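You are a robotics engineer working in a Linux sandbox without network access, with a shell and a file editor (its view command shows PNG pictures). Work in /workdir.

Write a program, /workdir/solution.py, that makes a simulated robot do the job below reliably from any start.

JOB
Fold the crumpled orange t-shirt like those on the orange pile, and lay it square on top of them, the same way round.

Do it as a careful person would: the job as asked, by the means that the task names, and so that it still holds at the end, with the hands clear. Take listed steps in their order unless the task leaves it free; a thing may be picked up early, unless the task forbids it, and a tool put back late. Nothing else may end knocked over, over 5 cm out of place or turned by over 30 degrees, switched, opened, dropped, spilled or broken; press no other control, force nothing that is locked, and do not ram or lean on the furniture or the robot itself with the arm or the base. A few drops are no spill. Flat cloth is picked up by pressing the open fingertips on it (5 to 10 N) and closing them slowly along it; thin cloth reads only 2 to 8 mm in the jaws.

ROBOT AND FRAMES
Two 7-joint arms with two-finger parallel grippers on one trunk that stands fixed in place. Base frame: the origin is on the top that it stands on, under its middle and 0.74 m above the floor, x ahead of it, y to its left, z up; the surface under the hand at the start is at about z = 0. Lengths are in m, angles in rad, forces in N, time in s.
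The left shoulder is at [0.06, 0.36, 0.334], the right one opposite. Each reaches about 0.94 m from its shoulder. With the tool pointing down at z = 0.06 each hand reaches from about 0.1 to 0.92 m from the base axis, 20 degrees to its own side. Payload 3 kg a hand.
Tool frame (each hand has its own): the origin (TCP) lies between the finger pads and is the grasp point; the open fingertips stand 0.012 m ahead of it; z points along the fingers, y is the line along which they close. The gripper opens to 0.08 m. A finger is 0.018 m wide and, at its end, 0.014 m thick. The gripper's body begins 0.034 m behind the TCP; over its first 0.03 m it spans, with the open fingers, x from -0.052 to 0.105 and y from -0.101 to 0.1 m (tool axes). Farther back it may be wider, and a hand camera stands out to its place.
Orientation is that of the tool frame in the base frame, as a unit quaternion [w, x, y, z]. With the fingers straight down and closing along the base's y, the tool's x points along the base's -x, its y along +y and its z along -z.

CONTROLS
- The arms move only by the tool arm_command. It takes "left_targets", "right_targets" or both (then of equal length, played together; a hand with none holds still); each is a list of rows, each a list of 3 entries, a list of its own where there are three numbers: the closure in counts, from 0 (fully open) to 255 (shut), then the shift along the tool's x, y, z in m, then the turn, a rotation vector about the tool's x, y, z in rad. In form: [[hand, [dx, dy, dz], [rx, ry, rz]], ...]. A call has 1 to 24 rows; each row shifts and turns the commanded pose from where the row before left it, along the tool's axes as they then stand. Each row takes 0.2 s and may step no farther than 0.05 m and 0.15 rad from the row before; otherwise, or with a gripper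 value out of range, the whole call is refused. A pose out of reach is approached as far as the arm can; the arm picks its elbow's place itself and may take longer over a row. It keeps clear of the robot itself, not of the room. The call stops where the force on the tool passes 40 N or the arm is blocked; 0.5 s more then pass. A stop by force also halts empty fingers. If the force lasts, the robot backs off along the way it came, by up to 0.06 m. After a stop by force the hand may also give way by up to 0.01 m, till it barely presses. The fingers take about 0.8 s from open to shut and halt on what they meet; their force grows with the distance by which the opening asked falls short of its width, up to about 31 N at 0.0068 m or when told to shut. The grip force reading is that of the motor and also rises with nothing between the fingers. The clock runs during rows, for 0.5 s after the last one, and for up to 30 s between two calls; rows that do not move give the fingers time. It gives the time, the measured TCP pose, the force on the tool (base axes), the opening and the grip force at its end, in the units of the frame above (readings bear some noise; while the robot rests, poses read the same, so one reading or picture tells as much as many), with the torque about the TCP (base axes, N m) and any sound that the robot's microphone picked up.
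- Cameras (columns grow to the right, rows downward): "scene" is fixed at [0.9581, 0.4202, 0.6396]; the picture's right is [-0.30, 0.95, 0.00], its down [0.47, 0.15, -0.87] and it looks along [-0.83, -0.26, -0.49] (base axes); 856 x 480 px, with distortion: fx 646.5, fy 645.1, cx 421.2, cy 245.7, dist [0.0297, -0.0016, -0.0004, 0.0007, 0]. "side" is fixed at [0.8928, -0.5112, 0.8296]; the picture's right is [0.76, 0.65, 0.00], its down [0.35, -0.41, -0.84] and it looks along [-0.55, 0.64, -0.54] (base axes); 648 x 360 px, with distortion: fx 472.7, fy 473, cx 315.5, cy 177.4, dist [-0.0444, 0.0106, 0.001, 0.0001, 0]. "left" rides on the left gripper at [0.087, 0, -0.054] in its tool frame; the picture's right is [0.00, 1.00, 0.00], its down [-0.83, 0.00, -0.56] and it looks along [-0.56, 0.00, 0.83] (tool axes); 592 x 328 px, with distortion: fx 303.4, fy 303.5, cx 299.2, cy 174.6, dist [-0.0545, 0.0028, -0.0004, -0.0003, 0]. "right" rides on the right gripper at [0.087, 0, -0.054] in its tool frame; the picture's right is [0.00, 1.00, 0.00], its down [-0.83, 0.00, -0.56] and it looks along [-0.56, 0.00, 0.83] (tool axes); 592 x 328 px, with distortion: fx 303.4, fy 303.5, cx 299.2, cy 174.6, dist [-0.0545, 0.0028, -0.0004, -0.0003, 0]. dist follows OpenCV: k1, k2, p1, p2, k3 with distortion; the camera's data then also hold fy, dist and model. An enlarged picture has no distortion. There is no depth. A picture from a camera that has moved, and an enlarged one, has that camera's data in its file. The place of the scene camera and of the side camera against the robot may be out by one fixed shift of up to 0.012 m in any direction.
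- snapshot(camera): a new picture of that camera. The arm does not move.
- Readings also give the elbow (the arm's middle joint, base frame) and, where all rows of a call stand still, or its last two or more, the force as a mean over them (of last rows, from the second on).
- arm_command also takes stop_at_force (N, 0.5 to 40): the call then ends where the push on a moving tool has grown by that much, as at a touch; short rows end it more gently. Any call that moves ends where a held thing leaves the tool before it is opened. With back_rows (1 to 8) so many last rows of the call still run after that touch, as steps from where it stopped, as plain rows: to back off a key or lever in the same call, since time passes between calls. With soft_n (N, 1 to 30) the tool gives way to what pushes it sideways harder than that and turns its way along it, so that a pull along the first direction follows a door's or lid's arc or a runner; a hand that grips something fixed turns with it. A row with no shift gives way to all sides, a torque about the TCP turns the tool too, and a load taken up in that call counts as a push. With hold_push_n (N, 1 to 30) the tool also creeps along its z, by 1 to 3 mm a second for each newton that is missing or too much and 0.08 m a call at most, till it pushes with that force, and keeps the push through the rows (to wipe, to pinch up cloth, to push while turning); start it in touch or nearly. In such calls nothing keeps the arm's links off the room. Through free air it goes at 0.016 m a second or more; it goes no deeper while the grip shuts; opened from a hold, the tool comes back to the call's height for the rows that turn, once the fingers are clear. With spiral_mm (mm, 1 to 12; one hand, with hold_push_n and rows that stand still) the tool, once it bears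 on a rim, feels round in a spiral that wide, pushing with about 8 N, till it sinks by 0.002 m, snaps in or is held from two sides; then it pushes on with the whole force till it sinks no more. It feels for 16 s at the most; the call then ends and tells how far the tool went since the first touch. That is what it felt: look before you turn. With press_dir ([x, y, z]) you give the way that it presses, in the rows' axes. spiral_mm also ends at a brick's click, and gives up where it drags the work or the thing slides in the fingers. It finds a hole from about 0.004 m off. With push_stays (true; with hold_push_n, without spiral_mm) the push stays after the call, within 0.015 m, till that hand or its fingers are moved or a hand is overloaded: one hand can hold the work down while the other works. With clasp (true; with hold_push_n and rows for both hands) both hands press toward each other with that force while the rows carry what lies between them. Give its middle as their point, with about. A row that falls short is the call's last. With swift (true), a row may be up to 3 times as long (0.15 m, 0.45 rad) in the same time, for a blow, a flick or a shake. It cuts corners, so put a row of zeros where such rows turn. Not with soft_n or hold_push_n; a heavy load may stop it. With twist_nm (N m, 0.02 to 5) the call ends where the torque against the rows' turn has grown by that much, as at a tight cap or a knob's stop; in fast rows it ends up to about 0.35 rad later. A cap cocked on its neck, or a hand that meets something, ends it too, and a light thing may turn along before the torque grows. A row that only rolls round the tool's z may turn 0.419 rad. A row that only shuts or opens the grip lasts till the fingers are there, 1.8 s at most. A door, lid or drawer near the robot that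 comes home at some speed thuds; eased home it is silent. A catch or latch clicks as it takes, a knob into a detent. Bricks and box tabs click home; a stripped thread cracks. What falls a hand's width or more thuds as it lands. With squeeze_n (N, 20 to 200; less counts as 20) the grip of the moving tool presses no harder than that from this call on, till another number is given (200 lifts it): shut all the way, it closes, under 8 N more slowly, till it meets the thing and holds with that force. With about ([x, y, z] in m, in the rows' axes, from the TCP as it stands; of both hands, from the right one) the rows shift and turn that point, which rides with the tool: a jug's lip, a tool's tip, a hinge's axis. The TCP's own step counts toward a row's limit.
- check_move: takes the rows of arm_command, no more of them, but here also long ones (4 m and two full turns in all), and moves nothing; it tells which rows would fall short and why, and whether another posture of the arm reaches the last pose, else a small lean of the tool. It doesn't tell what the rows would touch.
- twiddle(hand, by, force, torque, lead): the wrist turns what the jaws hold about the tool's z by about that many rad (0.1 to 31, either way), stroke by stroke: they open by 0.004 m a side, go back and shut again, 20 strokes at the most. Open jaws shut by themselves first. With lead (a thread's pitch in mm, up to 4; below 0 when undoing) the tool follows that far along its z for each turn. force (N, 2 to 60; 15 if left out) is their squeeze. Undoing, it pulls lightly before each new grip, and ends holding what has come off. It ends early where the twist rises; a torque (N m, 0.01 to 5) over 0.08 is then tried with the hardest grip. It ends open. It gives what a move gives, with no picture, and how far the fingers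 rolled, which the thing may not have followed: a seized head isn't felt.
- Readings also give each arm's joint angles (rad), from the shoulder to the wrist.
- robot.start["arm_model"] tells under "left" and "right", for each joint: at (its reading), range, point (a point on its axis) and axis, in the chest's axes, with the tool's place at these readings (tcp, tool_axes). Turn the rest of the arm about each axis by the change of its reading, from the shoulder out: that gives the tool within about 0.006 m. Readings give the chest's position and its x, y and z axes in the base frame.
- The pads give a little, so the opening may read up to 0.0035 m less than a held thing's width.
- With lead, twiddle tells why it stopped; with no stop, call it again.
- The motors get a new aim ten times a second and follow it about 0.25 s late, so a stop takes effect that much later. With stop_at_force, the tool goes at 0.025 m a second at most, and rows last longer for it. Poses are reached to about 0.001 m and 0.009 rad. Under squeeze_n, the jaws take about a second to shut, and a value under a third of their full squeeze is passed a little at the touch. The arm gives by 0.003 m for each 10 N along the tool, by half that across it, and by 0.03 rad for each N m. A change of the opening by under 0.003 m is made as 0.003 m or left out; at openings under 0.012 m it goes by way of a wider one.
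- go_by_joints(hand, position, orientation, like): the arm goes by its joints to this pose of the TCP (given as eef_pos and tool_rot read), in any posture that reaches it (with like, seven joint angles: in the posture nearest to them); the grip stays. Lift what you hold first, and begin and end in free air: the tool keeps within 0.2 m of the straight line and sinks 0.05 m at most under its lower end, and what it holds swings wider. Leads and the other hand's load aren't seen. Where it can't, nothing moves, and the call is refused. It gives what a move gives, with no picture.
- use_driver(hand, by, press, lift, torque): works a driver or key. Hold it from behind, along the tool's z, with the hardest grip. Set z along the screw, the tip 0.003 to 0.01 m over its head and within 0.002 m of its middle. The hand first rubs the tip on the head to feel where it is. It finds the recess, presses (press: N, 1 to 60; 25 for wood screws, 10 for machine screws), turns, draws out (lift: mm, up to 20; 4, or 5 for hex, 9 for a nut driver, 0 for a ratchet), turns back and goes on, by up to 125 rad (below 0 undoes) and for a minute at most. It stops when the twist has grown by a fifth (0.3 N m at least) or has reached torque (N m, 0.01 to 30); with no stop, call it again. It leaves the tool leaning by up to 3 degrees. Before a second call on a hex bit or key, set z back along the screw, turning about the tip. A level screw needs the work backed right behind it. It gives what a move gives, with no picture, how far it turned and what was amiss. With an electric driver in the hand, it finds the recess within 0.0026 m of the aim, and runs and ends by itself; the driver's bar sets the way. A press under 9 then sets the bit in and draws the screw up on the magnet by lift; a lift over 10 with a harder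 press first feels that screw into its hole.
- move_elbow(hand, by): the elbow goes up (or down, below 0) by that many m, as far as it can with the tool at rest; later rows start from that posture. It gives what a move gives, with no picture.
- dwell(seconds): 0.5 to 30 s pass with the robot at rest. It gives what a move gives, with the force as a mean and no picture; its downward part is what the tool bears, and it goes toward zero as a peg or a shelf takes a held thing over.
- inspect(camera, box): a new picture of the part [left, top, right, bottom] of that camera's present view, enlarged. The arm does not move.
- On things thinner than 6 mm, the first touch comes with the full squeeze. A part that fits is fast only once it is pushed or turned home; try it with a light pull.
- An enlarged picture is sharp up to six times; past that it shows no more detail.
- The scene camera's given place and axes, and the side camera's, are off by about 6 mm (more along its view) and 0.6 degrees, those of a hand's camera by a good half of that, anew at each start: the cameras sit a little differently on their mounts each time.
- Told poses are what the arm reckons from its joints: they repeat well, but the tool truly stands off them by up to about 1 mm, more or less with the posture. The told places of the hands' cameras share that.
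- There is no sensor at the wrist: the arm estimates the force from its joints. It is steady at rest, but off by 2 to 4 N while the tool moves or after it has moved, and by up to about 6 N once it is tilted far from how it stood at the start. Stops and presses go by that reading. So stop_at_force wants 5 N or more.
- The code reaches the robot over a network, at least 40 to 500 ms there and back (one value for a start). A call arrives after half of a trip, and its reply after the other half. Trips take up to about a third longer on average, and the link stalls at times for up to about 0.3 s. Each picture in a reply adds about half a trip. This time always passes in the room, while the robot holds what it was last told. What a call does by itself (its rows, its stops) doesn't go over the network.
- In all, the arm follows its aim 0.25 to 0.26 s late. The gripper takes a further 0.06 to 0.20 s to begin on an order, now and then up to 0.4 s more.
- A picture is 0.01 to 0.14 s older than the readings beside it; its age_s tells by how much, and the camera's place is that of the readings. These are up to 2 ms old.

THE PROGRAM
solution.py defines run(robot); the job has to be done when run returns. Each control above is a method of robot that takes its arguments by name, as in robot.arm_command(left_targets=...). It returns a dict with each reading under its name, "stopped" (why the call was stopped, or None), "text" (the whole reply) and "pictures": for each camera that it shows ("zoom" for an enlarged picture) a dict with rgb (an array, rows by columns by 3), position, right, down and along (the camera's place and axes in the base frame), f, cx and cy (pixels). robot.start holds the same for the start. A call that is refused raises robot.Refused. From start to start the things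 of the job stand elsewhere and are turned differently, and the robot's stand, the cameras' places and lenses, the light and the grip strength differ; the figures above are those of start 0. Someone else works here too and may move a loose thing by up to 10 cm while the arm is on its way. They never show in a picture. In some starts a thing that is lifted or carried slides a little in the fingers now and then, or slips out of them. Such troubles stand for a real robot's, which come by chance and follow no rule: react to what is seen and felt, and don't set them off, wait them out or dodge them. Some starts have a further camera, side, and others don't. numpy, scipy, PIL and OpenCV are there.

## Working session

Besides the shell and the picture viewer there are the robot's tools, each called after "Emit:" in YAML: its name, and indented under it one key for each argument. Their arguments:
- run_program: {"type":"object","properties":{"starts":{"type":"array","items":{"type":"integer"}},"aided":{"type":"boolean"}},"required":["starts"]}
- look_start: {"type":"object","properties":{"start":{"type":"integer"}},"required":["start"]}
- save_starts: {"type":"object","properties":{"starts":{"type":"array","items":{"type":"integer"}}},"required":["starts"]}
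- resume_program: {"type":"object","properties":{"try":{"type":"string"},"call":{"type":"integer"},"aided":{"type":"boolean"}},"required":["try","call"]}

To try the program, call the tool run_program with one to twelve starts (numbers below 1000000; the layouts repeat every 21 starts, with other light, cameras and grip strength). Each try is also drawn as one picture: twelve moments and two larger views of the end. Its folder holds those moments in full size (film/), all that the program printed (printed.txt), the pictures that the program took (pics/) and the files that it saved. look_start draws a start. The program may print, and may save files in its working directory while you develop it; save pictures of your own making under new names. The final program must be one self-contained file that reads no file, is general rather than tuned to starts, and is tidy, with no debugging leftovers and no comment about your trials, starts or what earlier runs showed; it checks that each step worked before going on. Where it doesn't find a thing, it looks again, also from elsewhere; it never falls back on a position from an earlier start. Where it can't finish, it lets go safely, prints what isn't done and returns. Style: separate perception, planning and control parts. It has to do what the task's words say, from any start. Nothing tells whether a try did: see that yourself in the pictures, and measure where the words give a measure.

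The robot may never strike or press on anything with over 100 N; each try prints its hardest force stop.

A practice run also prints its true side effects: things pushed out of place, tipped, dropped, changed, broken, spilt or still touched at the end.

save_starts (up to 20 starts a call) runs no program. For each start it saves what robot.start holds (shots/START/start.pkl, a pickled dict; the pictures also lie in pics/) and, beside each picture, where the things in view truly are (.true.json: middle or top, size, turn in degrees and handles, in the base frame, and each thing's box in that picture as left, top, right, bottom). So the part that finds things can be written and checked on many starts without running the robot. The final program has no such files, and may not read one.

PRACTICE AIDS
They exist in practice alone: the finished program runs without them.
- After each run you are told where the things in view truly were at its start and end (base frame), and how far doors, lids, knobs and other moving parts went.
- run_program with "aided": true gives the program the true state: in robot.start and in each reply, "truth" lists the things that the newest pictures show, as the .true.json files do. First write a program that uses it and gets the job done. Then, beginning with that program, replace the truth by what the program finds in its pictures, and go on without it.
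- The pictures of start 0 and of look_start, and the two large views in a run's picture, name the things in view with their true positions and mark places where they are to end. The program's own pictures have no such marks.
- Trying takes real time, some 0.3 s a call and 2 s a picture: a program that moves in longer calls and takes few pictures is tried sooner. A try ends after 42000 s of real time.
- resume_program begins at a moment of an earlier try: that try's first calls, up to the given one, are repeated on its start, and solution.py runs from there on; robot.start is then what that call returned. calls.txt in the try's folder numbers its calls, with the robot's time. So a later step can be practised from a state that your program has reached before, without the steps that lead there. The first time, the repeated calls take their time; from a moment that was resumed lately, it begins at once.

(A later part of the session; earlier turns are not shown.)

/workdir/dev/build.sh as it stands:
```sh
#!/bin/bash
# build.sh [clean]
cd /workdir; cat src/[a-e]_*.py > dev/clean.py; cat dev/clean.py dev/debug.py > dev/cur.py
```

```bash
cd /workdir; dev/build.sh; cp dev/cur.py solution.py; cp dev/cur.py dev/solution_015.py; (nohup python3 dev/runlocal.py 0 1 4 5 11 12 20 2 -f /workdir/dev/solution_015.py -o /workdir/local/flat -k "dict(bendk=.006,layers=1,h=.014,flat=(.40,-.08,1.5708,True))" > local/flat.txt 2>&1 &) ; echo started
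```

```text
started
```

Emit:
run_program:
  starts: [2,4,20,1,3,11]
  aided: true

```text
start 2: the program ran to its end; ended at 239 s after 68 calls; force stops 1, the hardest at 40 N; side effects: none; picture: runs/015_start2/film.png
truly, at the start (base frame, m): orange t-shirt middle [0.361, 0.187, 0.032], its own corners (two of the hem, then the upper outer ends) [[0.305, 0.213, 0.002], [0.368, 0.172, 0.001], [0.391, 0.079, 0.007], [0.311, 0.131, 0.013]], the middle of its top edge [0.392, 0.07, 0.004], 19% lying open; folded orange t-shirt middle [0.369, 0.578, 0.031], turned 91.0 degrees; folded orange t-shirt middle [0.371, 0.586, 0.01], turned 89.0 degrees
truly, at the end (base frame, m): orange t-shirt middle [0.531, -0.055, 0.008], its own corners (two of the hem, then the upper outer ends) [[0.623, -0.277, 0.043], [0.478, -0.097, 0.001], [0.565, 0.166, 0.011], [0.323, -0.156, 0.009]], the middle of its top edge [0.428, 0.103, 0.002], 56% lying open
truly, parts that move: air compressor power switch turns from 0 (shut) to 50 (open) degrees: -0 at the start, -0 to -0 on the way, -0 at the end
Trying again: the right hand holds no cloth
stopped early

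start 4: the program ran to its end; ended at 285 s after 93 calls; force stops 1, the hardest at 40 N; side effects: none; picture: runs/015_start4/film.png
truly, at the start (base frame, m): orange t-shirt middle [0.304, -0.042, 0.032], its own corners (two of the hem, then the upper outer ends) [[0.279, 0.014, 0.002], [0.299, -0.059, 0.001], [0.255, -0.143, 0.007], [0.229, -0.052, 0.013]], the middle of its top edge [0.25, -0.151, 0.004], 19% lying open
truly, at the end (base frame, m): orange t-shirt middle [0.32, 0.333, 0.053], its own corners (two of the hem, then the upper outer ends) [[0.2, 0.258, 0.056], [0.216, 0.418, 0.052], [0.241, 0.335, 0.047], [0.286, 0.349, 0.046]], the middle of its top edge [0.206, 0.301, 0.052], 29% lying open
truly, parts that move: shrink tunnel roller turns from 0 (shut) to 360 (open) degrees: 0 at the start, 0 to 0 on the way, 0 at the end; shrink tunnel roller turns from 0 (shut) to 360 (open) degrees: 0 at the start, 0 to 0 on the way, 0 at the end; shrink tunnel roller turns from 0 (shut) to 360 (open) degrees: 0 at the start, 0 to 0 on the way, 0 at the end; shrink tunnel roller turns from 0 (shut) to 360 (open) degrees: 0 at the start, 0 to 0 on the way, 0 at the end; shrink tunnel roller turns from 0 (shut) to 360 (open) degrees: 0 at the start, 0 to 0 on the way, 0 at the end
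The shirt lies folded on its pile.

start 20: the program ran to its end; ended at 271 s after 93 calls; force stops 0; side effects: none; picture: runs/015_start20/film.png
truly, at the start (base frame, m): orange t-shirt middle [0.258, 0.169, 0.032], its own corners (two of the hem, then the upper outer ends) [[0.203, 0.195, 0.002], [0.265, 0.153, 0.001], [0.286, 0.06, 0.007], [0.208, 0.113, 0.013]], the middle of its top edge [0.288, 0.051, 0.004], 19% lying open; folded orange t-shirt middle [0.269, 0.528, 0.031], turned 91.0 degrees; folded orange t-shirt middle [0.271, 0.536, 0.01], turned 89.0 degrees
truly, at the end (base frame, m): orange t-shirt middle [0.534, -0.008, 0.008], its own corners (two of the hem, then the upper outer ends) [[0.434, -0.187, 0.002], [0.56, -0.267, 0.008], [0.357, 0.019, 0.014], [0.455, 0.177, 0.004]], the middle of its top edge [0.578, 0.199, 0.019], 51% lying open
truly, parts that move: air compressor power switch turns from 0 (shut) to 50 (open) degrees: -0 at the start, -0 to -0 on the way, -0 at the end
stopped early

start 1: the program ran to its end; ended at 273 s after 87 calls; force stops 0; side effects: none; picture: runs/015_start1/film.png
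truly, at the start (base frame, m): orange t-shirt middle [0.399, 0.113, 0.032], its own corners (two of the hem, then the upper outer ends) [[0.347, 0.146, 0.002], [0.405, 0.096, 0.001], [0.415, 0.002, 0.007], [0.343, 0.063, 0.013]], the middle of its top edge [0.416, -0.008, 0.004], 19% lying open; folded orange t-shirt middle [0.369, 0.478, 0.031], turned 91.0 degrees; folded orange t-shirt middle [0.371, 0.486, 0.01], turned 89.0 degrees
truly, at the end (base frame, m): orange t-shirt middle [0.547, -0.054, 0.006], its own corners (two of the hem, then the upper outer ends) [[0.597, -0.282, 0.028], [0.449, -0.101, 0.014], [0.601, 0.189, 0.022], [0.346, -0.18, 0.001]], the middle of its top edge [0.433, 0.092, 0.002], 60% lying open
Trying again: the right hand holds no cloth
stopped early

start 3: the program ran to its end; ended at 230 s after 72 calls; force stops 0; side effects: none; picture: runs/015_start3/film.png
truly, at the start (base frame, m): orange t-shirt middle [0.347, -0.057, 0.032], its own corners (two of the hem, then the upper outer ends) [[0.316, -0.003, 0.002], [0.343, -0.074, 0.001], [0.307, -0.162, 0.007], [0.273, -0.073, 0.013]], the middle of its top edge [0.303, -0.171, 0.004], 19% lying open; folded orange t-shirt middle [0.369, 0.378, 0.031], turned 91.0 degrees
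truly, at the end (base frame, m): orange t-shirt middle [0.581, -0.014, 0.007], its own corners (two of the hem, then the upper outer ends) [[0.456, 0.177, 0.002], [0.62, 0.228, 0.02], [0.454, -0.028, 0.001], [0.513, -0.2, 0.001]], the middle of its top edge [0.643, -0.226, 0.007], 53% lying open
stopped early

start 11: the program ran to its end; ended at 217 s after 68 calls; force stops 0; side effects: none; picture: runs/015_start11/film.png
truly, at the start (base frame, m): orange t-shirt middle [0.315, -0.112, 0.032], its own corners (two of the hem, then the upper outer ends) [[0.284, -0.058, 0.002], [0.311, -0.129, 0.001], [0.275, -0.217, 0.007], [0.241, -0.128, 0.013]], the middle of its top edge [0.271, -0.225, 0.004], 19% lying open; folded orange t-shirt middle [0.319, 0.328, 0.031], turned 91.0 degrees; folded orange t-shirt middle [0.321, 0.336, 0.01], turned 89.0 degrees
truly, at the end (base frame, m): orange t-shirt middle [0.543, -0.096, 0.005], its own corners (two of the hem, then the upper outer ends) [[0.358, -0.232, 0.002], [0.343, 0.095, 0.002], [0.655, 0.152, 0.013], [0.693, -0.265, 0.009]], the middle of its top edge [0.594, -0.122, 0.006], 72% lying open
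Trying again: stopped in row 6 (left hand): the arm was blocked (upper arm on something outside); the commanded pose is now the measured one
stopped early
```

```bash
cd /workdir; for s in 4 2 20; do echo == $s; grep -v -E "^        |_send|fit ok|pile \[|>> survey|survey area|>> trail" runs/015_start$s/log.txt | sed -e 's/cpu.*//' | cut -c1-270 ; done; cat local/flat.txt | cut -c1-200
```

```text
== 4
>> untangle t=2.2
   trail length 0.461 tail [0.419, -0.219] 
   trail length 0.399 tail [0.349, -0.291] 
   trail length 0.537 tail [0.368, -0.147] 
   spread {'left': [0.368, -0.147]} 0.55 [[0.26, -0.09], [0.61, -0.09]] 
   stretch short by 0.000 
   __init__ area 0.53 open 0 misfit 1.4 uneven 62 left 1 teal 0.0000 lie [0.48, 0.09, 3.81, 2.49, 0.13, 0.05, 0.0, -0.13] [('h', 1, [0.34, -0.016], 0.5), ('h', -1, [0.606, 0.182], 0.2), ('s', 1, [0.486, -0.348], 0.9), ('s', -1, [0.356, -0.078], 19.6)] 
>> lay_again t=97.4
   spread {'left': [0.598, 0.161], 'right': [0.362, -0.02]} 0.312 [[0.42, 0.17], [0.42, -0.33]] 
   fit NONE cost 28.9 worst [0.1, 0.0, 2.9, 0.0, 0.0, 0.0, 0.0, 2.2] at leg 10.0 
   spread {'left': [0.598, 0.161], 'right': [0.362, -0.02]} 0.312 [[0.42, -0.33], [0.42, 0.17]] 
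   stretch short by 0.000 
   __init__ area 0.86 open 1 misfit 13.7 uneven 39 left -1 teal 0.0000 lie [0.42, 0.2, 3.18, 0.0, 1.0, 0.03, 0.0, 0.0] [('h', 1, [0.252, 0.192], 0.1), ('h', -1, [0.588, 0.204], 0.1), ('s', 1, [0.202, -0.14], 2.7), ('s', -1, [0.606, -0.12], 16.2)] 
>> lay_again t=122.0
   spread {'left': [0.571, 0.19], 'right': [0.269, 0.178]} 0.312 [[0.16, -0.04], [0.66, -0.04]] 
   stretch short by 0.000 
   __init__ area 0.83 open 0 misfit 6.1 uneven 54 left 1 teal 0.0035 lie [0.69, -0.02, 1.58, 0.06, 0.15, -0.0, 0.0, -0.05] [('h', 1, [0.676, 0.13], 0.2), ('h', -1, [0.668, -0.21], 0.5), ('s', 1, [0.24, -0.034], 32.3), ('s', -1, [0.334, -0.292], 0.3)] 
>> lay_again t=148.3
   spread {'left': [0.668, 0.109], 'right': [0.66, -0.189]} 0.312 [[0.16, -0.04], [0.66, -0.04]] 
   stretch short by 0.000 
   __init__ area 0.84 open 0 misfit 7.8 uneven 50 left 1 teal 0.0035 lie [0.68, -0.02, 1.52, -0.01, 0.14, 0.0, -0.01, -0.14] [('h', 1, [0.68, 0.124], 0.3), ('h', -1, [0.678, -0.208], 0.1), ('s', 1, [0.246, 0.042], 25.7), ('s', -1, [0.332, -0.244], 7.4)] 
>> lay_again t=176.5
   spread {'left': [0.664, 0.108], 'right': [0.668, -0.189]} 0.312 [[0.16, -0.04], [0.66, -0.04]] 
   stretch short by 0.000 
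   __init__ area 0.88 open 1 misfit 12.4 uneven 30 left 1 teal 0.0035 lie [0.7, -0.03, 1.62, 0.0, 1.0, 0.03, 0.0, 0.0] [('h', 1, [0.686, 0.136], 0.1), ('h', -1, [0.704, -0.192], 0.3), ('s', 1, [0.33, 0.138], 15.6), ('s', -1, [0.352, -0.244], 12.0)] 
>> tuck_sides t=202.2
>> tuck t=202.2
   tuck middle [0.403, -0.043] up [-0.999, -0.04] 
>> tuck t=220.6
   tuck middle [0.406, -0.058] up [-0.999, -0.04] 
   tuck_sides strip [0.469, -0.046] -180.0 [0.462, 0.191] out 0.012 widths [[108, 96], [102, 90], [92, 94], [86, 96], [88, 96]] 
>> place t=243.3
   onto_pile {'left': [0.462, 0.026], 'right': [0.462, -0.118]} [0.0, 0.0] 
   TOP edges out (near, right, far, left) [0.012, 0.006, 0.0, 0.016] print [-0.009, -0.009] 0.003812
   check None
zoom failed 381 is not a number from 0 to 360
== 2
>> untangle t=8.2
   trail length 0.450 tail [0.363, -0.129] 
   trail length 0.482 tail [0.391, -0.092] 
   spread {'left': [0.391, -0.092]} 0.55 [[0.26, 0.0], [0.61, 0.0]] 
   stretch short by 0.021 
>> untangle t=76.2
   trail length 0.493 tail [0.375, -0.081] 
   trail length 0.488 tail [0.411, -0.085] 
   spread {'left': [0.411, -0.085]} 0.55 [[0.26, 0.0], [0.61, 0.0]] 
   stretch short by 0.000 
   __init__ area 0.59 open 0 misfit 4.5 uneven 50 left 1 teal 0.0000 lie [0.54, 0.18, 3.89, 2.37, 0.07, 0.06, -0.0, -0.04] [('h', 1, [0.412, 0.112], 23.1), ('h', -1, [0.608, 0.292], 0.1), ('s', 1, [0.6, -0.272], 0.2), ('s', -1, [0.306, 0.11], 0.1)] 
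>> lay_again t=153.2
   spread {'left': [0.324, 0.098], 'right': [0.6, -0.25]} 0.47 [[0.27, 0.0], [0.66, 0.0]] 
>> untangle t=175.3
   trail length 0.394 tail [0.421, -0.179] 
   trail length 0.487 tail [0.346, -0.094] 
   spread {'left': [0.346, -0.094]} 0.55 [[0.26, 0.0], [0.61, 0.0]] 
   stretch short by 0.000 
== 20
>> untangle t=3.7
   trail length 0.484 tail [0.36, -0.138] 
   trail length 0.511 tail [0.491, -0.113] 
   spread {'left': [0.491, -0.113]} 0.55 [[0.26, 0.0], [0.61, 0.0]] 
   stretch short by 0.000 
   __init__ area 0.66 open 0 misfit 2.2 uneven 70 left -1 teal 0.0008 lie [0.5, -0.15, 5.34, 0.93, 0.12, 0.01, 0.02, 0.09] [('h', 1, [0.624, -0.282], 1.6), ('h', -1, [0.326, 0.018], 21.5), ('s', 1, [0.298, -0.134], 0.9), ('s', -1, [0.634, 0.252], 0.3)] 
>> lay_again t=62.3
   spread {'left': [0.622, 0.233], 'right': [0.316, -0.121]} 0.47 [[0.21, 0.0], [0.61, 0.0]] 
   stretch short by 0.000 
   __init__ area 0.71 open 0 misfit 3.6 uneven 108 left -1 teal 0.0000 lie [0.27, -0.01, 4.73, 1.57, 0.33, 0.03, -0.01, -0.01] [('h', 1, [0.28, -0.182], 0.6), ('h', -1, [0.282, 0.166], 2.7), ('s', 1, [0.618, -0.258], 0.1), ('s', -1, [0.606, 0.264], 0.1)] 
>> lay_again t=86.5
   spread {'left': [0.293, 0.147], 'right': [0.293, -0.164]} 0.312 [[0.11, 0.0], [0.61, 0.0]] 
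   stretch short by 0.000 
   __init__ area 0.71 open 0 misfit 8.0 uneven 157 left -1 teal 0.0033 lie [0.45, -0.01, 3.02, 1.68, 0.15, -0.0, -0.01, -0.14] [('h', 1, [0.208, 0.02], 23.0), ('h', -1, [0.618, -0.046], 23.5), ('s', 1, [0.196, -0.044], 5.7), ('s', -1, [0.626, 0.146], 2.1)] 
>> lay_again t=108.7
   spread {'left': [0.61, 0.131], 'right': [0.218, -0.042]} 0.47 [[0.21, 0.0], [0.61, 0.0]] 
   stretch short by 0.000 
   __init__ area 0.45 open 0 misfit 3.1 uneven 46 left 1 teal 0.0000 lie [0.44, -0.07, 4.78, 1.53, 0.19, 0.09, -0.05, 0.28] [('h', 1, [0.446, -0.232], 1.5), ('h', -1, [0.428, 0.08], 6.7), ('s', 1, [0.45, -0.234], 19.3), ('s', -1, [0.616, 0.254], 1.6)] 
>> lay_again t=131.0
   spread {'left': [0.447, 0.068], 'right': [0.461, -0.216]} 0.312 [[0.4, 0.24], [0.4, -0.26]] 
   stretch short by 0.021 
   __init__ area 0.69 open 0 misfit 13.9 uneven 147 left 1 teal 0.0000 lie [0.38, -0.02, 5.05, 1.93, 0.11, 0.01, -0.03, -0.08] [('h', 1, [0.432, -0.262], 24.9), ('h', -1, [0.34, 0.152], 1.0), ('s', 1, [0.56, -0.27], 3.0), ('s', -1, [0.17, -0.04], 6.1)] 
>> lay_again t=157.6
>> untangle t=157.6
   trail length 0.526 tail [0.347, -0.097] 
   spread {'left': [0.347, -0.097]} 0.55 [[0.26, 0.0], [0.61, 0.0]] 
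   stretch short by 0.000 
   __init__ area 0.55 open 0 misfit 2.4 uneven 48 left 1 teal 0.0000 lie [0.51, 0.22, 4.03, 2.39, 0.1, 0.05, 0.01, -0.0] [('h', 1, [0.376, 0.134], 18.0), ('h', -1, [0.614, 0.3], 1.8), ('s', 1, [0.62, -0.206], 21.0), ('s', -1, [0.324, 0.108], 0.5)] 
>> lay_again t=197.1
>> untangle t=197.1
   trail length 0.476 tail [0.513, -0.155] 
   trail length 0.453 tail [0.542, -0.189] 
   trail length 0.453 tail [0.469, -0.165] 
   spread {'left': [0.469, -0.165]} 0.55 [[0.26, 0.0], [0.61, 0.0]] 
   stretch short by 0.076 
1 sim 65s busy 45s real 57s {'ok': False, 'edges': [19, -27, 6, 11], 'neck': [-97, -8], 'top': 0.0, 'zmax': 0.096} warn 0 | stopped early 
0 sim 86s busy 46s real 67s {'ok': False, 'edges': [20, -20, 0, 28], 'neck': [-101, 13], 'top': 0.005, 'zmax': 0.098} warn 0 | stopped early 
4 sim 80s busy 44s real 79s {'ok': False, 'edges': [8, -39, 5, -3], 'neck': [-110, 8], 'top': 0.0, 'zmax': 0.093} warn 0 | stopped early 
5 sim 75s busy 38s real 79s {'ok': False, 'edges': [16, -9, 15, 21], 'neck': [-104, 7], 'top': 0.0, 'zmax': 0.09} warn 0 | The shirt lies folded on its pile. 
11 sim 78s busy 42s real 54s {'ok': False, 'edges': [18, -18, 19, 28], 'neck': [-102, 17], 'top': 0.0, 'zmax': 0.081} warn 0 | stopped early 
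12 sim 73s busy 35s real 55s {'ok': False, 'edges': [18, -11, 14, 43], 'neck': [-100, 14], 'top': 0.0, 'zmax': 0.08} warn 0 | stopped early 
2 sim 75s busy 42s real 61s {'ok': False, 'edges': [26, -31, 40, 2], 'neck': [-87, -28], 'top': 0.0, 'zmax': 0.09} warn 0 | stopped early 
20 sim 210s busy 169s real 314s {'ok': False, 'edges': [244, -651, 32, -830], 'neck': [136, -745], 'top': 1.02, 'zmax': 0.03} warn 0 | RuntimeError: shirt lost or time up tate = self.robot.arm_command
                 ~~~~~~~~~~~~~~~~~~~~~~^^^^^^^^^^^^^^^^^^^^^^
  File "/workdir/dev/mock.py", line 173, in arm_command
    s.begin(); stopped=None; short=False; F0={k:s.H[k]['F'].copy() for k in rows}
    ~~~~~~~^^
  File "/workdir/dev/mock.py", line 162, in begin
    if s.c.x[:,2].max()<-.3 or np.ptp(s.c.x[:,:3],axis=0).max()<.08 or s.t>400: raise RuntimeError('shirt lost or time up')
                                                                                ^^^^^^^^^^^^^^^^^^^^^^^^^^^^^^^^^^^^^^^^^^^
RuntimeError: shirt lost or time up
```

View /workdir/runs/015_start4/film.png

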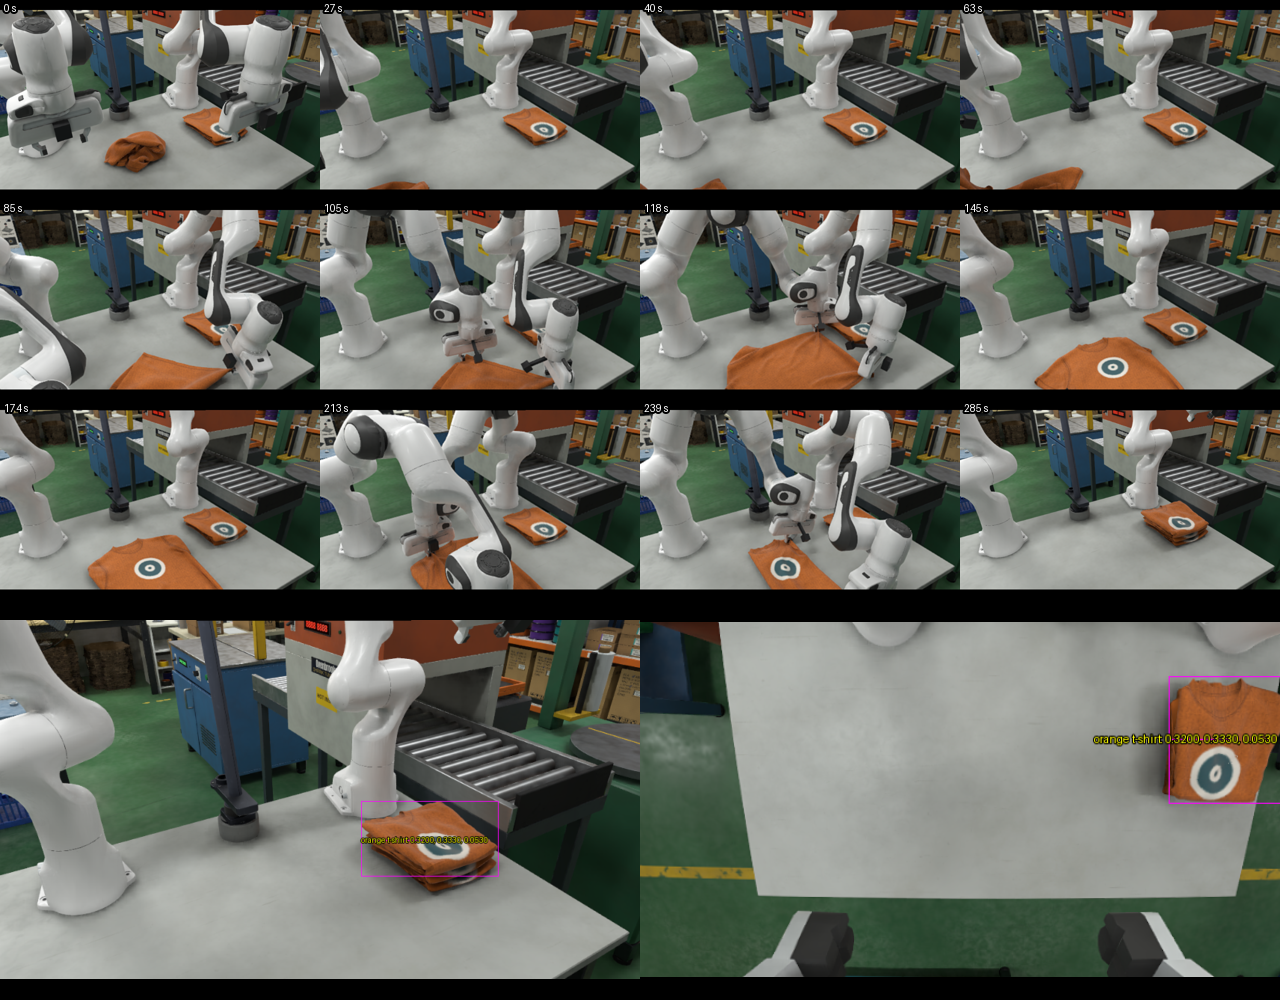

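```bash
cd /workdir; grep "pile \[" runs/015_start4/log.txt | tail -2; for s in 1 3 11; do echo == $s; grep -v -E "^        |_send|fit ok|pile \[|>> survey|>> trail" runs/015_start$s/log.txt | sed -e 's/cpu.*//' -e 's/lie \[[^]]*\]//' | cut -c1-240 ; done; cat dev/ov.py dev/tp.py
```

```text
   pile [0.323, 0.334] -0.0 [0.226, 0.196] print [0.389, 0.328]
   pile [0.321, 0.334] -0.0 [0.226, 0.204] print [0.386, 0.329]
== 1
   survey area 0.18 
>> untangle t=2.5
   trail length 0.472 tail [0.359, -0.151] 
   trail length 0.516 tail [0.434, -0.1] 
   spread {'left': [0.434, -0.1]} 0.55 [[0.26, 0.0], [0.61, 0.0]] 
   stretch short by 0.000 
   survey area 0.66 
   __init__ area 0.66 open 0 misfit 2.2 uneven 49 left -1 teal 0.0034  [('h', 1, [0.61, -0.288], 2.8), ('h', -1, [0.316, -0.018], 20.8), ('s', 1, [0.294, -0.142], 0.7), ('s', -1, [0.598, 0.25], 0.4)] 
>> lay_again t=69.2
   spread {'left': [0.596, 0.228], 'right': [0.312, -0.129]} 0.47 [[0.27, 0.0], [0.66, 0.0]] 
   stretch short by 0.000 
   survey area 0.68 
   __init__ area 0.68 open 0 misfit 3.3 uneven 115 left -1 teal 0.0000  [('h', 1, [0.348, -0.168], 1.0), ('h', -1, [0.356, 0.178], 2.1), ('s', 1, [0.658, -0.248], 0.3), ('s', -1, [0.666, 0.25], 1.8)] 
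>> lay_again t=92.8
   spread {'left': [0.368, 0.159], 'right': [0.36, -0.15]} 0.312 [[0.19, 0.0], [0.69, 0.0]] 
   stretch short by 0.000 
   survey area 0.74 
   __init__ area 0.74 open 0 misfit 8.2 uneven 151 left -1 teal 0.0034  [('h', 1, [0.712, 0.016], 25.3), ('h', -1, [0.298, 0.02], 22.2), ('s', 1, [0.702, -0.168], 4.5), ('s', -1, [0.29, 0.066], 6.5)] 
>> lay_again t=119.7
   spread {'left': [0.312, 0.064], 'right': [0.684, -0.156]} 0.47 [[0.27, 0.0], [0.66, 0.0]] 
   stretch short by 0.000 
   survey area 0.49 
   __init__ area 0.49 open 0 misfit 4.4 uneven 70 left 1 teal 0.0000  [('h', 1, [0.436, -0.152], 0.7), ('h', -1, [0.47, 0.178], 12.6), ('s', 1, [0.672, -0.27], 0.3), ('s', -1, [0.496, 0.228], 2.6)] 
>> lay_again t=146.9
   spread {'left': [0.506, 0.209], 'right': [0.664, -0.249]} 0.47 [[0.27, 0.0], [0.66, 0.0]] 
   stretch short by 0.000 
   survey area 0.35 
>> untangle t=172.2
   trail length 0.532 tail [0.432, -0.083] 
   spread {'left': [0.432, -0.083]} 0.55 [[0.26, 0.0], [0.61, 0.0]] 
   stretch short by 0.000 
   survey area 0.42 
>> untangle t=214.2
   survey area 0.42 
>> untangle t=227.2
   trail length 0.577 tail [0.399, -0.039] 
   spread {'left': [0.399, -0.039]} 0.55 [[0.26, 0.0], [0.61, 0.0]] 
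   stretch short by 0.000 
== 3
   survey area 0.18 
>> untangle t=1.8
   trail length 0.502 tail [0.365, -0.125] 
   spread {'left': [0.365, -0.125]} 0.55 [[0.26, -0.04], [0.61, -0.04]] 
   stretch short by 0.104 
   survey area 0.45 
   __init__ area 0.45 open 0 misfit 3.3 uneven 40 left 1 teal 0.0000  [('h', 1, [0.416, 0.012], 16.6), ('h', -1, [0.61, 0.208], 9.2), ('s', 1, [0.612, -0.29], 29.3), ('s', -1, [0.384, -0.032], 1.6)] 
>> lay_again t=49.8
>> untangle t=49.8
   trail length 0.505 tail [0.5, -0.127] 
   spread {'left': [0.5, -0.127]} 0.55 [[0.26, -0.04], [0.61, -0.04]] 
   stretch short by 0.000 
   survey area 0.67 
   __init__ area 0.67 open 0 misfit 2.8 uneven 53 left -1 teal 0.0022  [('h', 1, [0.602, -0.316], 0.1), ('h', -1, [0.3, -0.028], 23.1), ('s', 1, [0.284, -0.162], 1.0), ('s', -1, [0.62, 0.256], 0.6)] 
>> lay_again t=98.2
   spread {'left': [0.609, 0.237], 'right': [0.301, -0.147]} 0.47 [[0.27, -0.01], [0.66, -0.01]] 
   stretch short by 0.000 
   survey area 0.68 
   __init__ area 0.68 open 0 misfit 4.4 uneven 111 left -1 teal 0.0000  [('h', 1, [0.312, -0.202], 0.4), ('h', -1, [0.338, 0.138], 2.3), ('s', 1, [0.666, -0.26], 0.3), ('s', -1, [0.652, 0.256], 0.2)] 
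>> lay_again t=123.4
   spread {'left': [0.351, 0.12], 'right': [0.327, -0.186]} 0.312 [[0.19, 0.0], [0.69, 0.0]] 
   stretch short by 0.000 
   survey area 0.82 
   __init__ area 0.82 open 0 misfit 9.3 uneven 77 left -1 teal 0.0035  [('h', 1, [0.706, -0.176], 0.0), ('h', -1, [0.62, 0.18], 32.0), ('s', 1, [0.414, -0.192], 2.2), ('s', -1, [0.392, 0.252], 3.6)] 
>> lay_again t=147.7
   spread {'left': [0.403, 0.233], 'right': [0.41, -0.17]} 0.47 [[0.27, -0.01], [0.66, -0.01]] 
   stretch short by 0.000 
   survey area 0.75 
   __init__ area 0.75 open 0 misfit 3.2 uneven 127 left -1 teal 0.0000  [('h', 1, [0.328, -0.18], 0.3), ('h', -1, [0.336, 0.164], 2.0), ('s', 1, [0.662, -0.244], 0.0), ('s', -1, [0.666, 0.272], 0.5)] 
>> lay_again t=173.0
   spread {'left': [0.347, 0.145], 'right': [0.342, -0.163]} 0.312 [[0.19, 0.0], [0.69, 0.0]] 
   stretch short by 0.000 
   survey area 0.76 
   __init__ area 0.76 open 0 misfit 7.0 uneven 149 left -1 teal 0.0036  [('h', 1, [0.264, 0.032], 24.6), ('h', -1, [0.696, -0.048], 8.9), ('s', 1, [0.248, -0.01], 4.8), ('s', -1, [0.702, 0.098], 9.9)] 
>> lay_again t=199.4
   spread {'left': [0.68, 0.099], 'right': [0.27, -0.011]} 0.47 [[0.27, -0.01], [0.66, -0.01]] 
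   stretch short by 0.000 
== 11
   survey area 0.18 
>> untangle t=1.8
   trail length 0.359 tail [0.471, -0.338] 
   trail length 0.413 tail [0.507, -0.294] 
   trail length 0.489 tail [0.355, -0.209] 
   spread {'left': [0.355, -0.209]} 0.55 [[0.26, -0.1], [0.61, -0.1]] 
   stretch short by 0.000 
   survey area 0.59 
   __init__ area 0.59 open 0 misfit 6.2 uneven 61 left -1 teal 0.0005  [('h', 1, [0.328, -0.146], 20.9), ('h', -1, [0.662, 0.116], 0.3), ('s', 1, [0.584, -0.416], 0.5), ('s', -1, [0.304, -0.016], 1.8)] 
>> lay_again t=85.7
   spread {'left': [0.323, -0.027], 'right': [0.589, -0.395]} 0.47 [[0.26, -0.07], [0.66, -0.07]] 
   stretch short by 0.000 
   survey area 0.67 
   __init__ area 0.67 open 0 misfit 5.3 uneven 98 left -1 teal 0.0000  [('h', 1, [0.336, -0.254], 1.3), ('h', -1, [0.318, 0.086], 0.3), ('s', 1, [0.67, -0.324], 0.4), ('s', -1, [0.656, 0.174], 0.4)] 
>> lay_again t=109.9
   spread {'left': [0.332, 0.069], 'right': [0.35, -0.237]} 0.312 [[0.16, -0.05], [0.66, -0.05]] 
   stretch short by 0.000 
   survey area 0.31 
>> untangle t=137.5
   fit NONE cost 12.9 worst [0.0, 3.0, 0.0, 0.0, 0.0, 0.0, 0.0, 0.1] at leg 10.0 
   trail length 0.530 tail [0.371, -0.165] 
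   spread {'left': [0.371, -0.165]} 0.55 [[0.26, -0.11], [0.61, -0.11]] 
   stretch short by 0.058 
   survey area 0.56 
   __init__ area 0.56 open 0 misfit 1.5 uneven 42 left 1 teal 0.0000  [('h', 1, [0.358, -0.146], 19.4), ('h', -1, [0.598, 0.134], 0.9), ('s', 1, [0.66, -0.41], 1.4), ('s', -1, [0.334, -0.066], 0.4)] 
>> lay_again t=191.7
   spread {'left': [0.353, -0.076], 'right': [0.65, -0.391]} 0.47 [[0.26, -0.07], [0.66, -0.07]] 
   stretch short by 0.000 
import sys; sys.path.insert(0,'/workdir/dev')
from tp import *
def ov(pics,box,res=0.0015,label=''):
    A,B=geo.ortho(pics[0],*box,res=res,z=.008),geo.ortho(pics[1],*box,res=res,z=.008); w=int((box[3]-0.0)/res); im=np.ascontiguousarray(np.hstack([A[:,:w],B[:,w:]]))
    im=np.clip(im*1.25,0,255).astype(np.uint8)
    for x in np.arange(.1,.8,.1):
        for y in np.arange(-.4,.8,.1): cv2.circle(im,(int((box[3]-y)/res),int((box[1]-x)/res)),1,(0,255,255),-1)
    cv2.putText(im,label,(4,14),0,0.5,(255,255,255),1); return im
if __name__=='__main__':
    ims=[]; box=eval(sys.argv[2])
    for a in sys.argv[3:]:
        d,_,sel=a.partition(':'); L=list(looks(d))
        for n,p in eval('L[%s]'%sel.replace('_',':')) if sel else L: ims.append(ov(p,box,label=f'{d.split("start")[-1][-3:]}/{n}'))
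    sheet(ims,sys.argv[1],n=min(4,len(ims)) if len(ims)!=6 else 3)
import sys,glob,os,re,time; sys.path.insert(0,'/workdir/dev')
import geo
exec(open('/workdir/src/a_head.py').read()+open('/workdir/src/b_percept.py').read())
def load(f):
    c=geo.load(f); return {k:(np.array(v) if isinstance(v,list) else v) for k,v in c.items()}
BOX=(0.06,0.76,-0.45,0.45)
def px(p,box=BOX): return (int((box[3]-p[1])/0.002),int((box[1]-p[0])/0.002))
def draw(pics,S=None,pile=None,box=BOX,label=''):
    A,B=geo.ortho(pics[0],*box,res=0.002,z=.005),geo.ortho(pics[1],*box,res=0.002,z=.005); w=A.shape[1]//2; im=np.ascontiguousarray(np.hstack([A[:,:w],B[:,w:]]))
    if pile is not None: cv2.polylines(im,[np.array([px(pile.point(a*pile.size[0]/2,b*pile.size[1]/2),box) for a,b in((1,1),(1,-1),(-1,-1),(-1,1))])],True,(0,255,255),1)
    if S is not None:
        cv2.polylines(im,[np.array([px(p,box) for p in creased(S.lie,SHIRT.samples(300))])],True,(0,0,255),1)
        for name in('hem','sleeve'):
            for sg in(1,-1):
                c=S.corner(name,sg); col=(0,255,0) if c.doubt<5 else (255,0,0); cv2.circle(im,px(c.point,box),4,col,1); cv2.putText(im,name[0]+('?' if not S.left else 'L' if sg==S.left else 'R'),px(c.point-c.inward*.03,box),0,.45,col,1)
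        label+=' mis %.1f un %.0f loss %.0f A %.2f'%(S.misfit*1e3,S.unevenness()*1e3,S.lie[5]*1e3,S.region.area/SHIRT.area)
    cv2.putText(im,label,(4,14),0,0.45,(255,255,255),1); return im
def sheet(ims,f,n=4):
    ims=ims+[ims[0]*0]*(-len(ims)%n); cv2.imwrite(f,np.vstack([np.hstack(ims[i:i+n]) for i in range(0,len(ims),n)])[:,:,::-1])
def looks(d):
    for f in sorted(glob.glob(d+'/pics/*_left.png')):
        n=int(os.path.basename(f)[:3]); g=f'{d}/pics/{n+1:03d}_right.png'
        if n and os.path.exists(g):
            p=[load(f),load(g)]
            if min(c['position'][2] for c in p)>0.5: yield n,p
if __name__=='__main__':
    ims=[]
    for d in sys.argv[2:]:
        pile=None
        for n,pics in looks(d):
            t=time.time(); v=View(pics); r=find_pile(v); pile=r[0] if r else pile; t1=time.time()
            sh=find_shirt(v,pile or Box(np.array([.35,.6]),0,np.array([.25,.25]))); t2=time.time(); S=Shirt(*sh) if sh else None
            print(d[-8:],n,r and (r[0].centre.round(3),round(np.degrees(r[0].angle),1),r[0].size.round(3)),'%.2f %.2f %.2f'%(t1-t,t2-t1,time.time()-t2))
            if sh and sh[0].area>.035 or not sh: ims.append(draw(pics,S,pile,label=f'{d.split("start")[-1][-3:]}/{n}'))
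    sheet(ims,sys.argv[1])
```

```bash
cd /workdir; python3 dev/ov.py pics/o.png "(.14,.76,-.36,.34)" runs/015_start1:1_6 runs/015_start3:1_7 runs/015_start20:1_2; python3 -c "
from PIL import Image; print(Image.open('pics/o.png').size)"
```

```text
(1868, 1242)
```

View /workdir/pics/o.png

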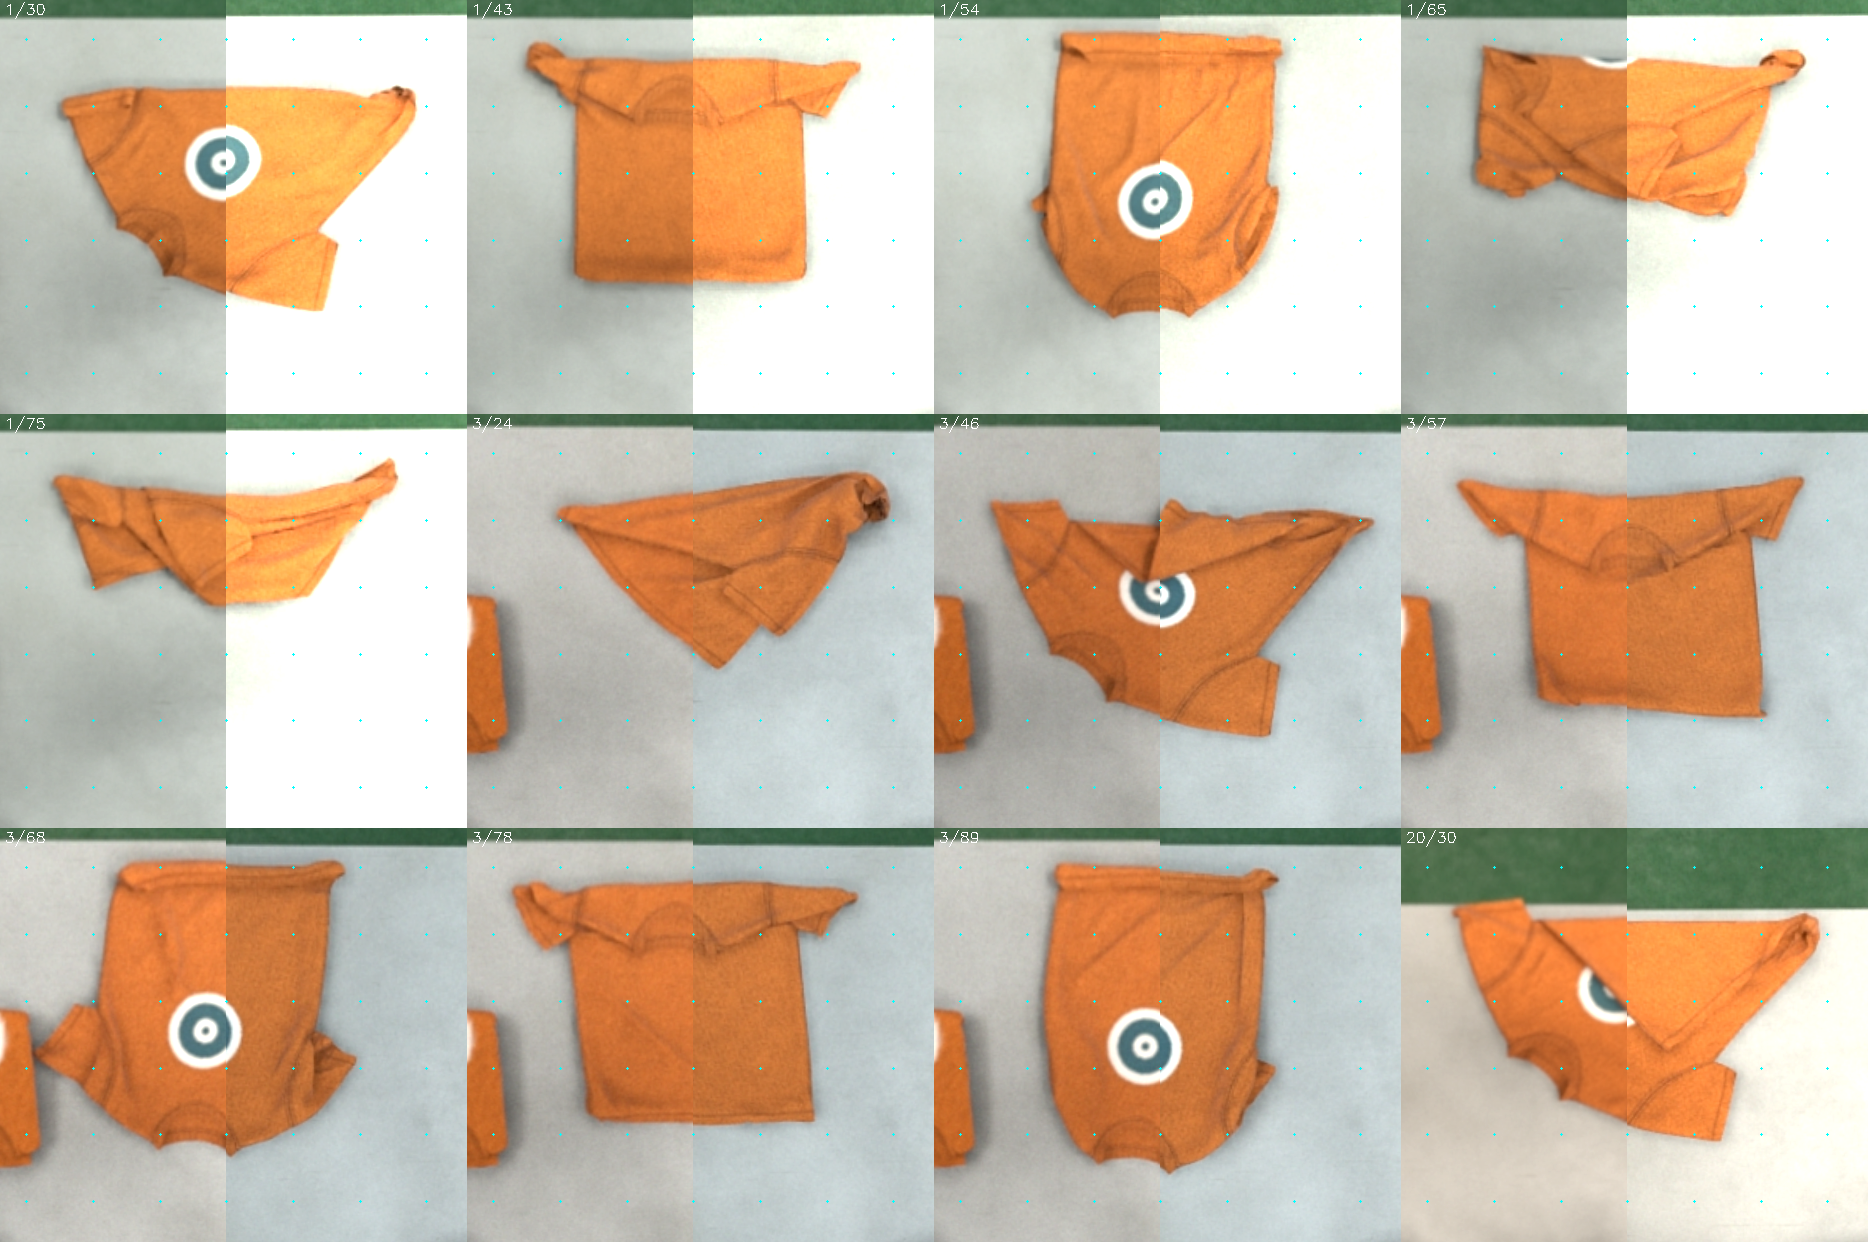

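```bash
cd /workdir; python3 dev/ov.py pics/o.png "(.14,.76,-.40,.30)" runs/015_start4:1_8 runs/015_start20:2_4 runs/015_start11:1_4; ls runs/015_start4/pics | tail -8
```

```text
107_right.json
107_right.png
109_left.json
109_left.png
120_left.json
120_left.png
121_zoom.json
121_zoom.png
```

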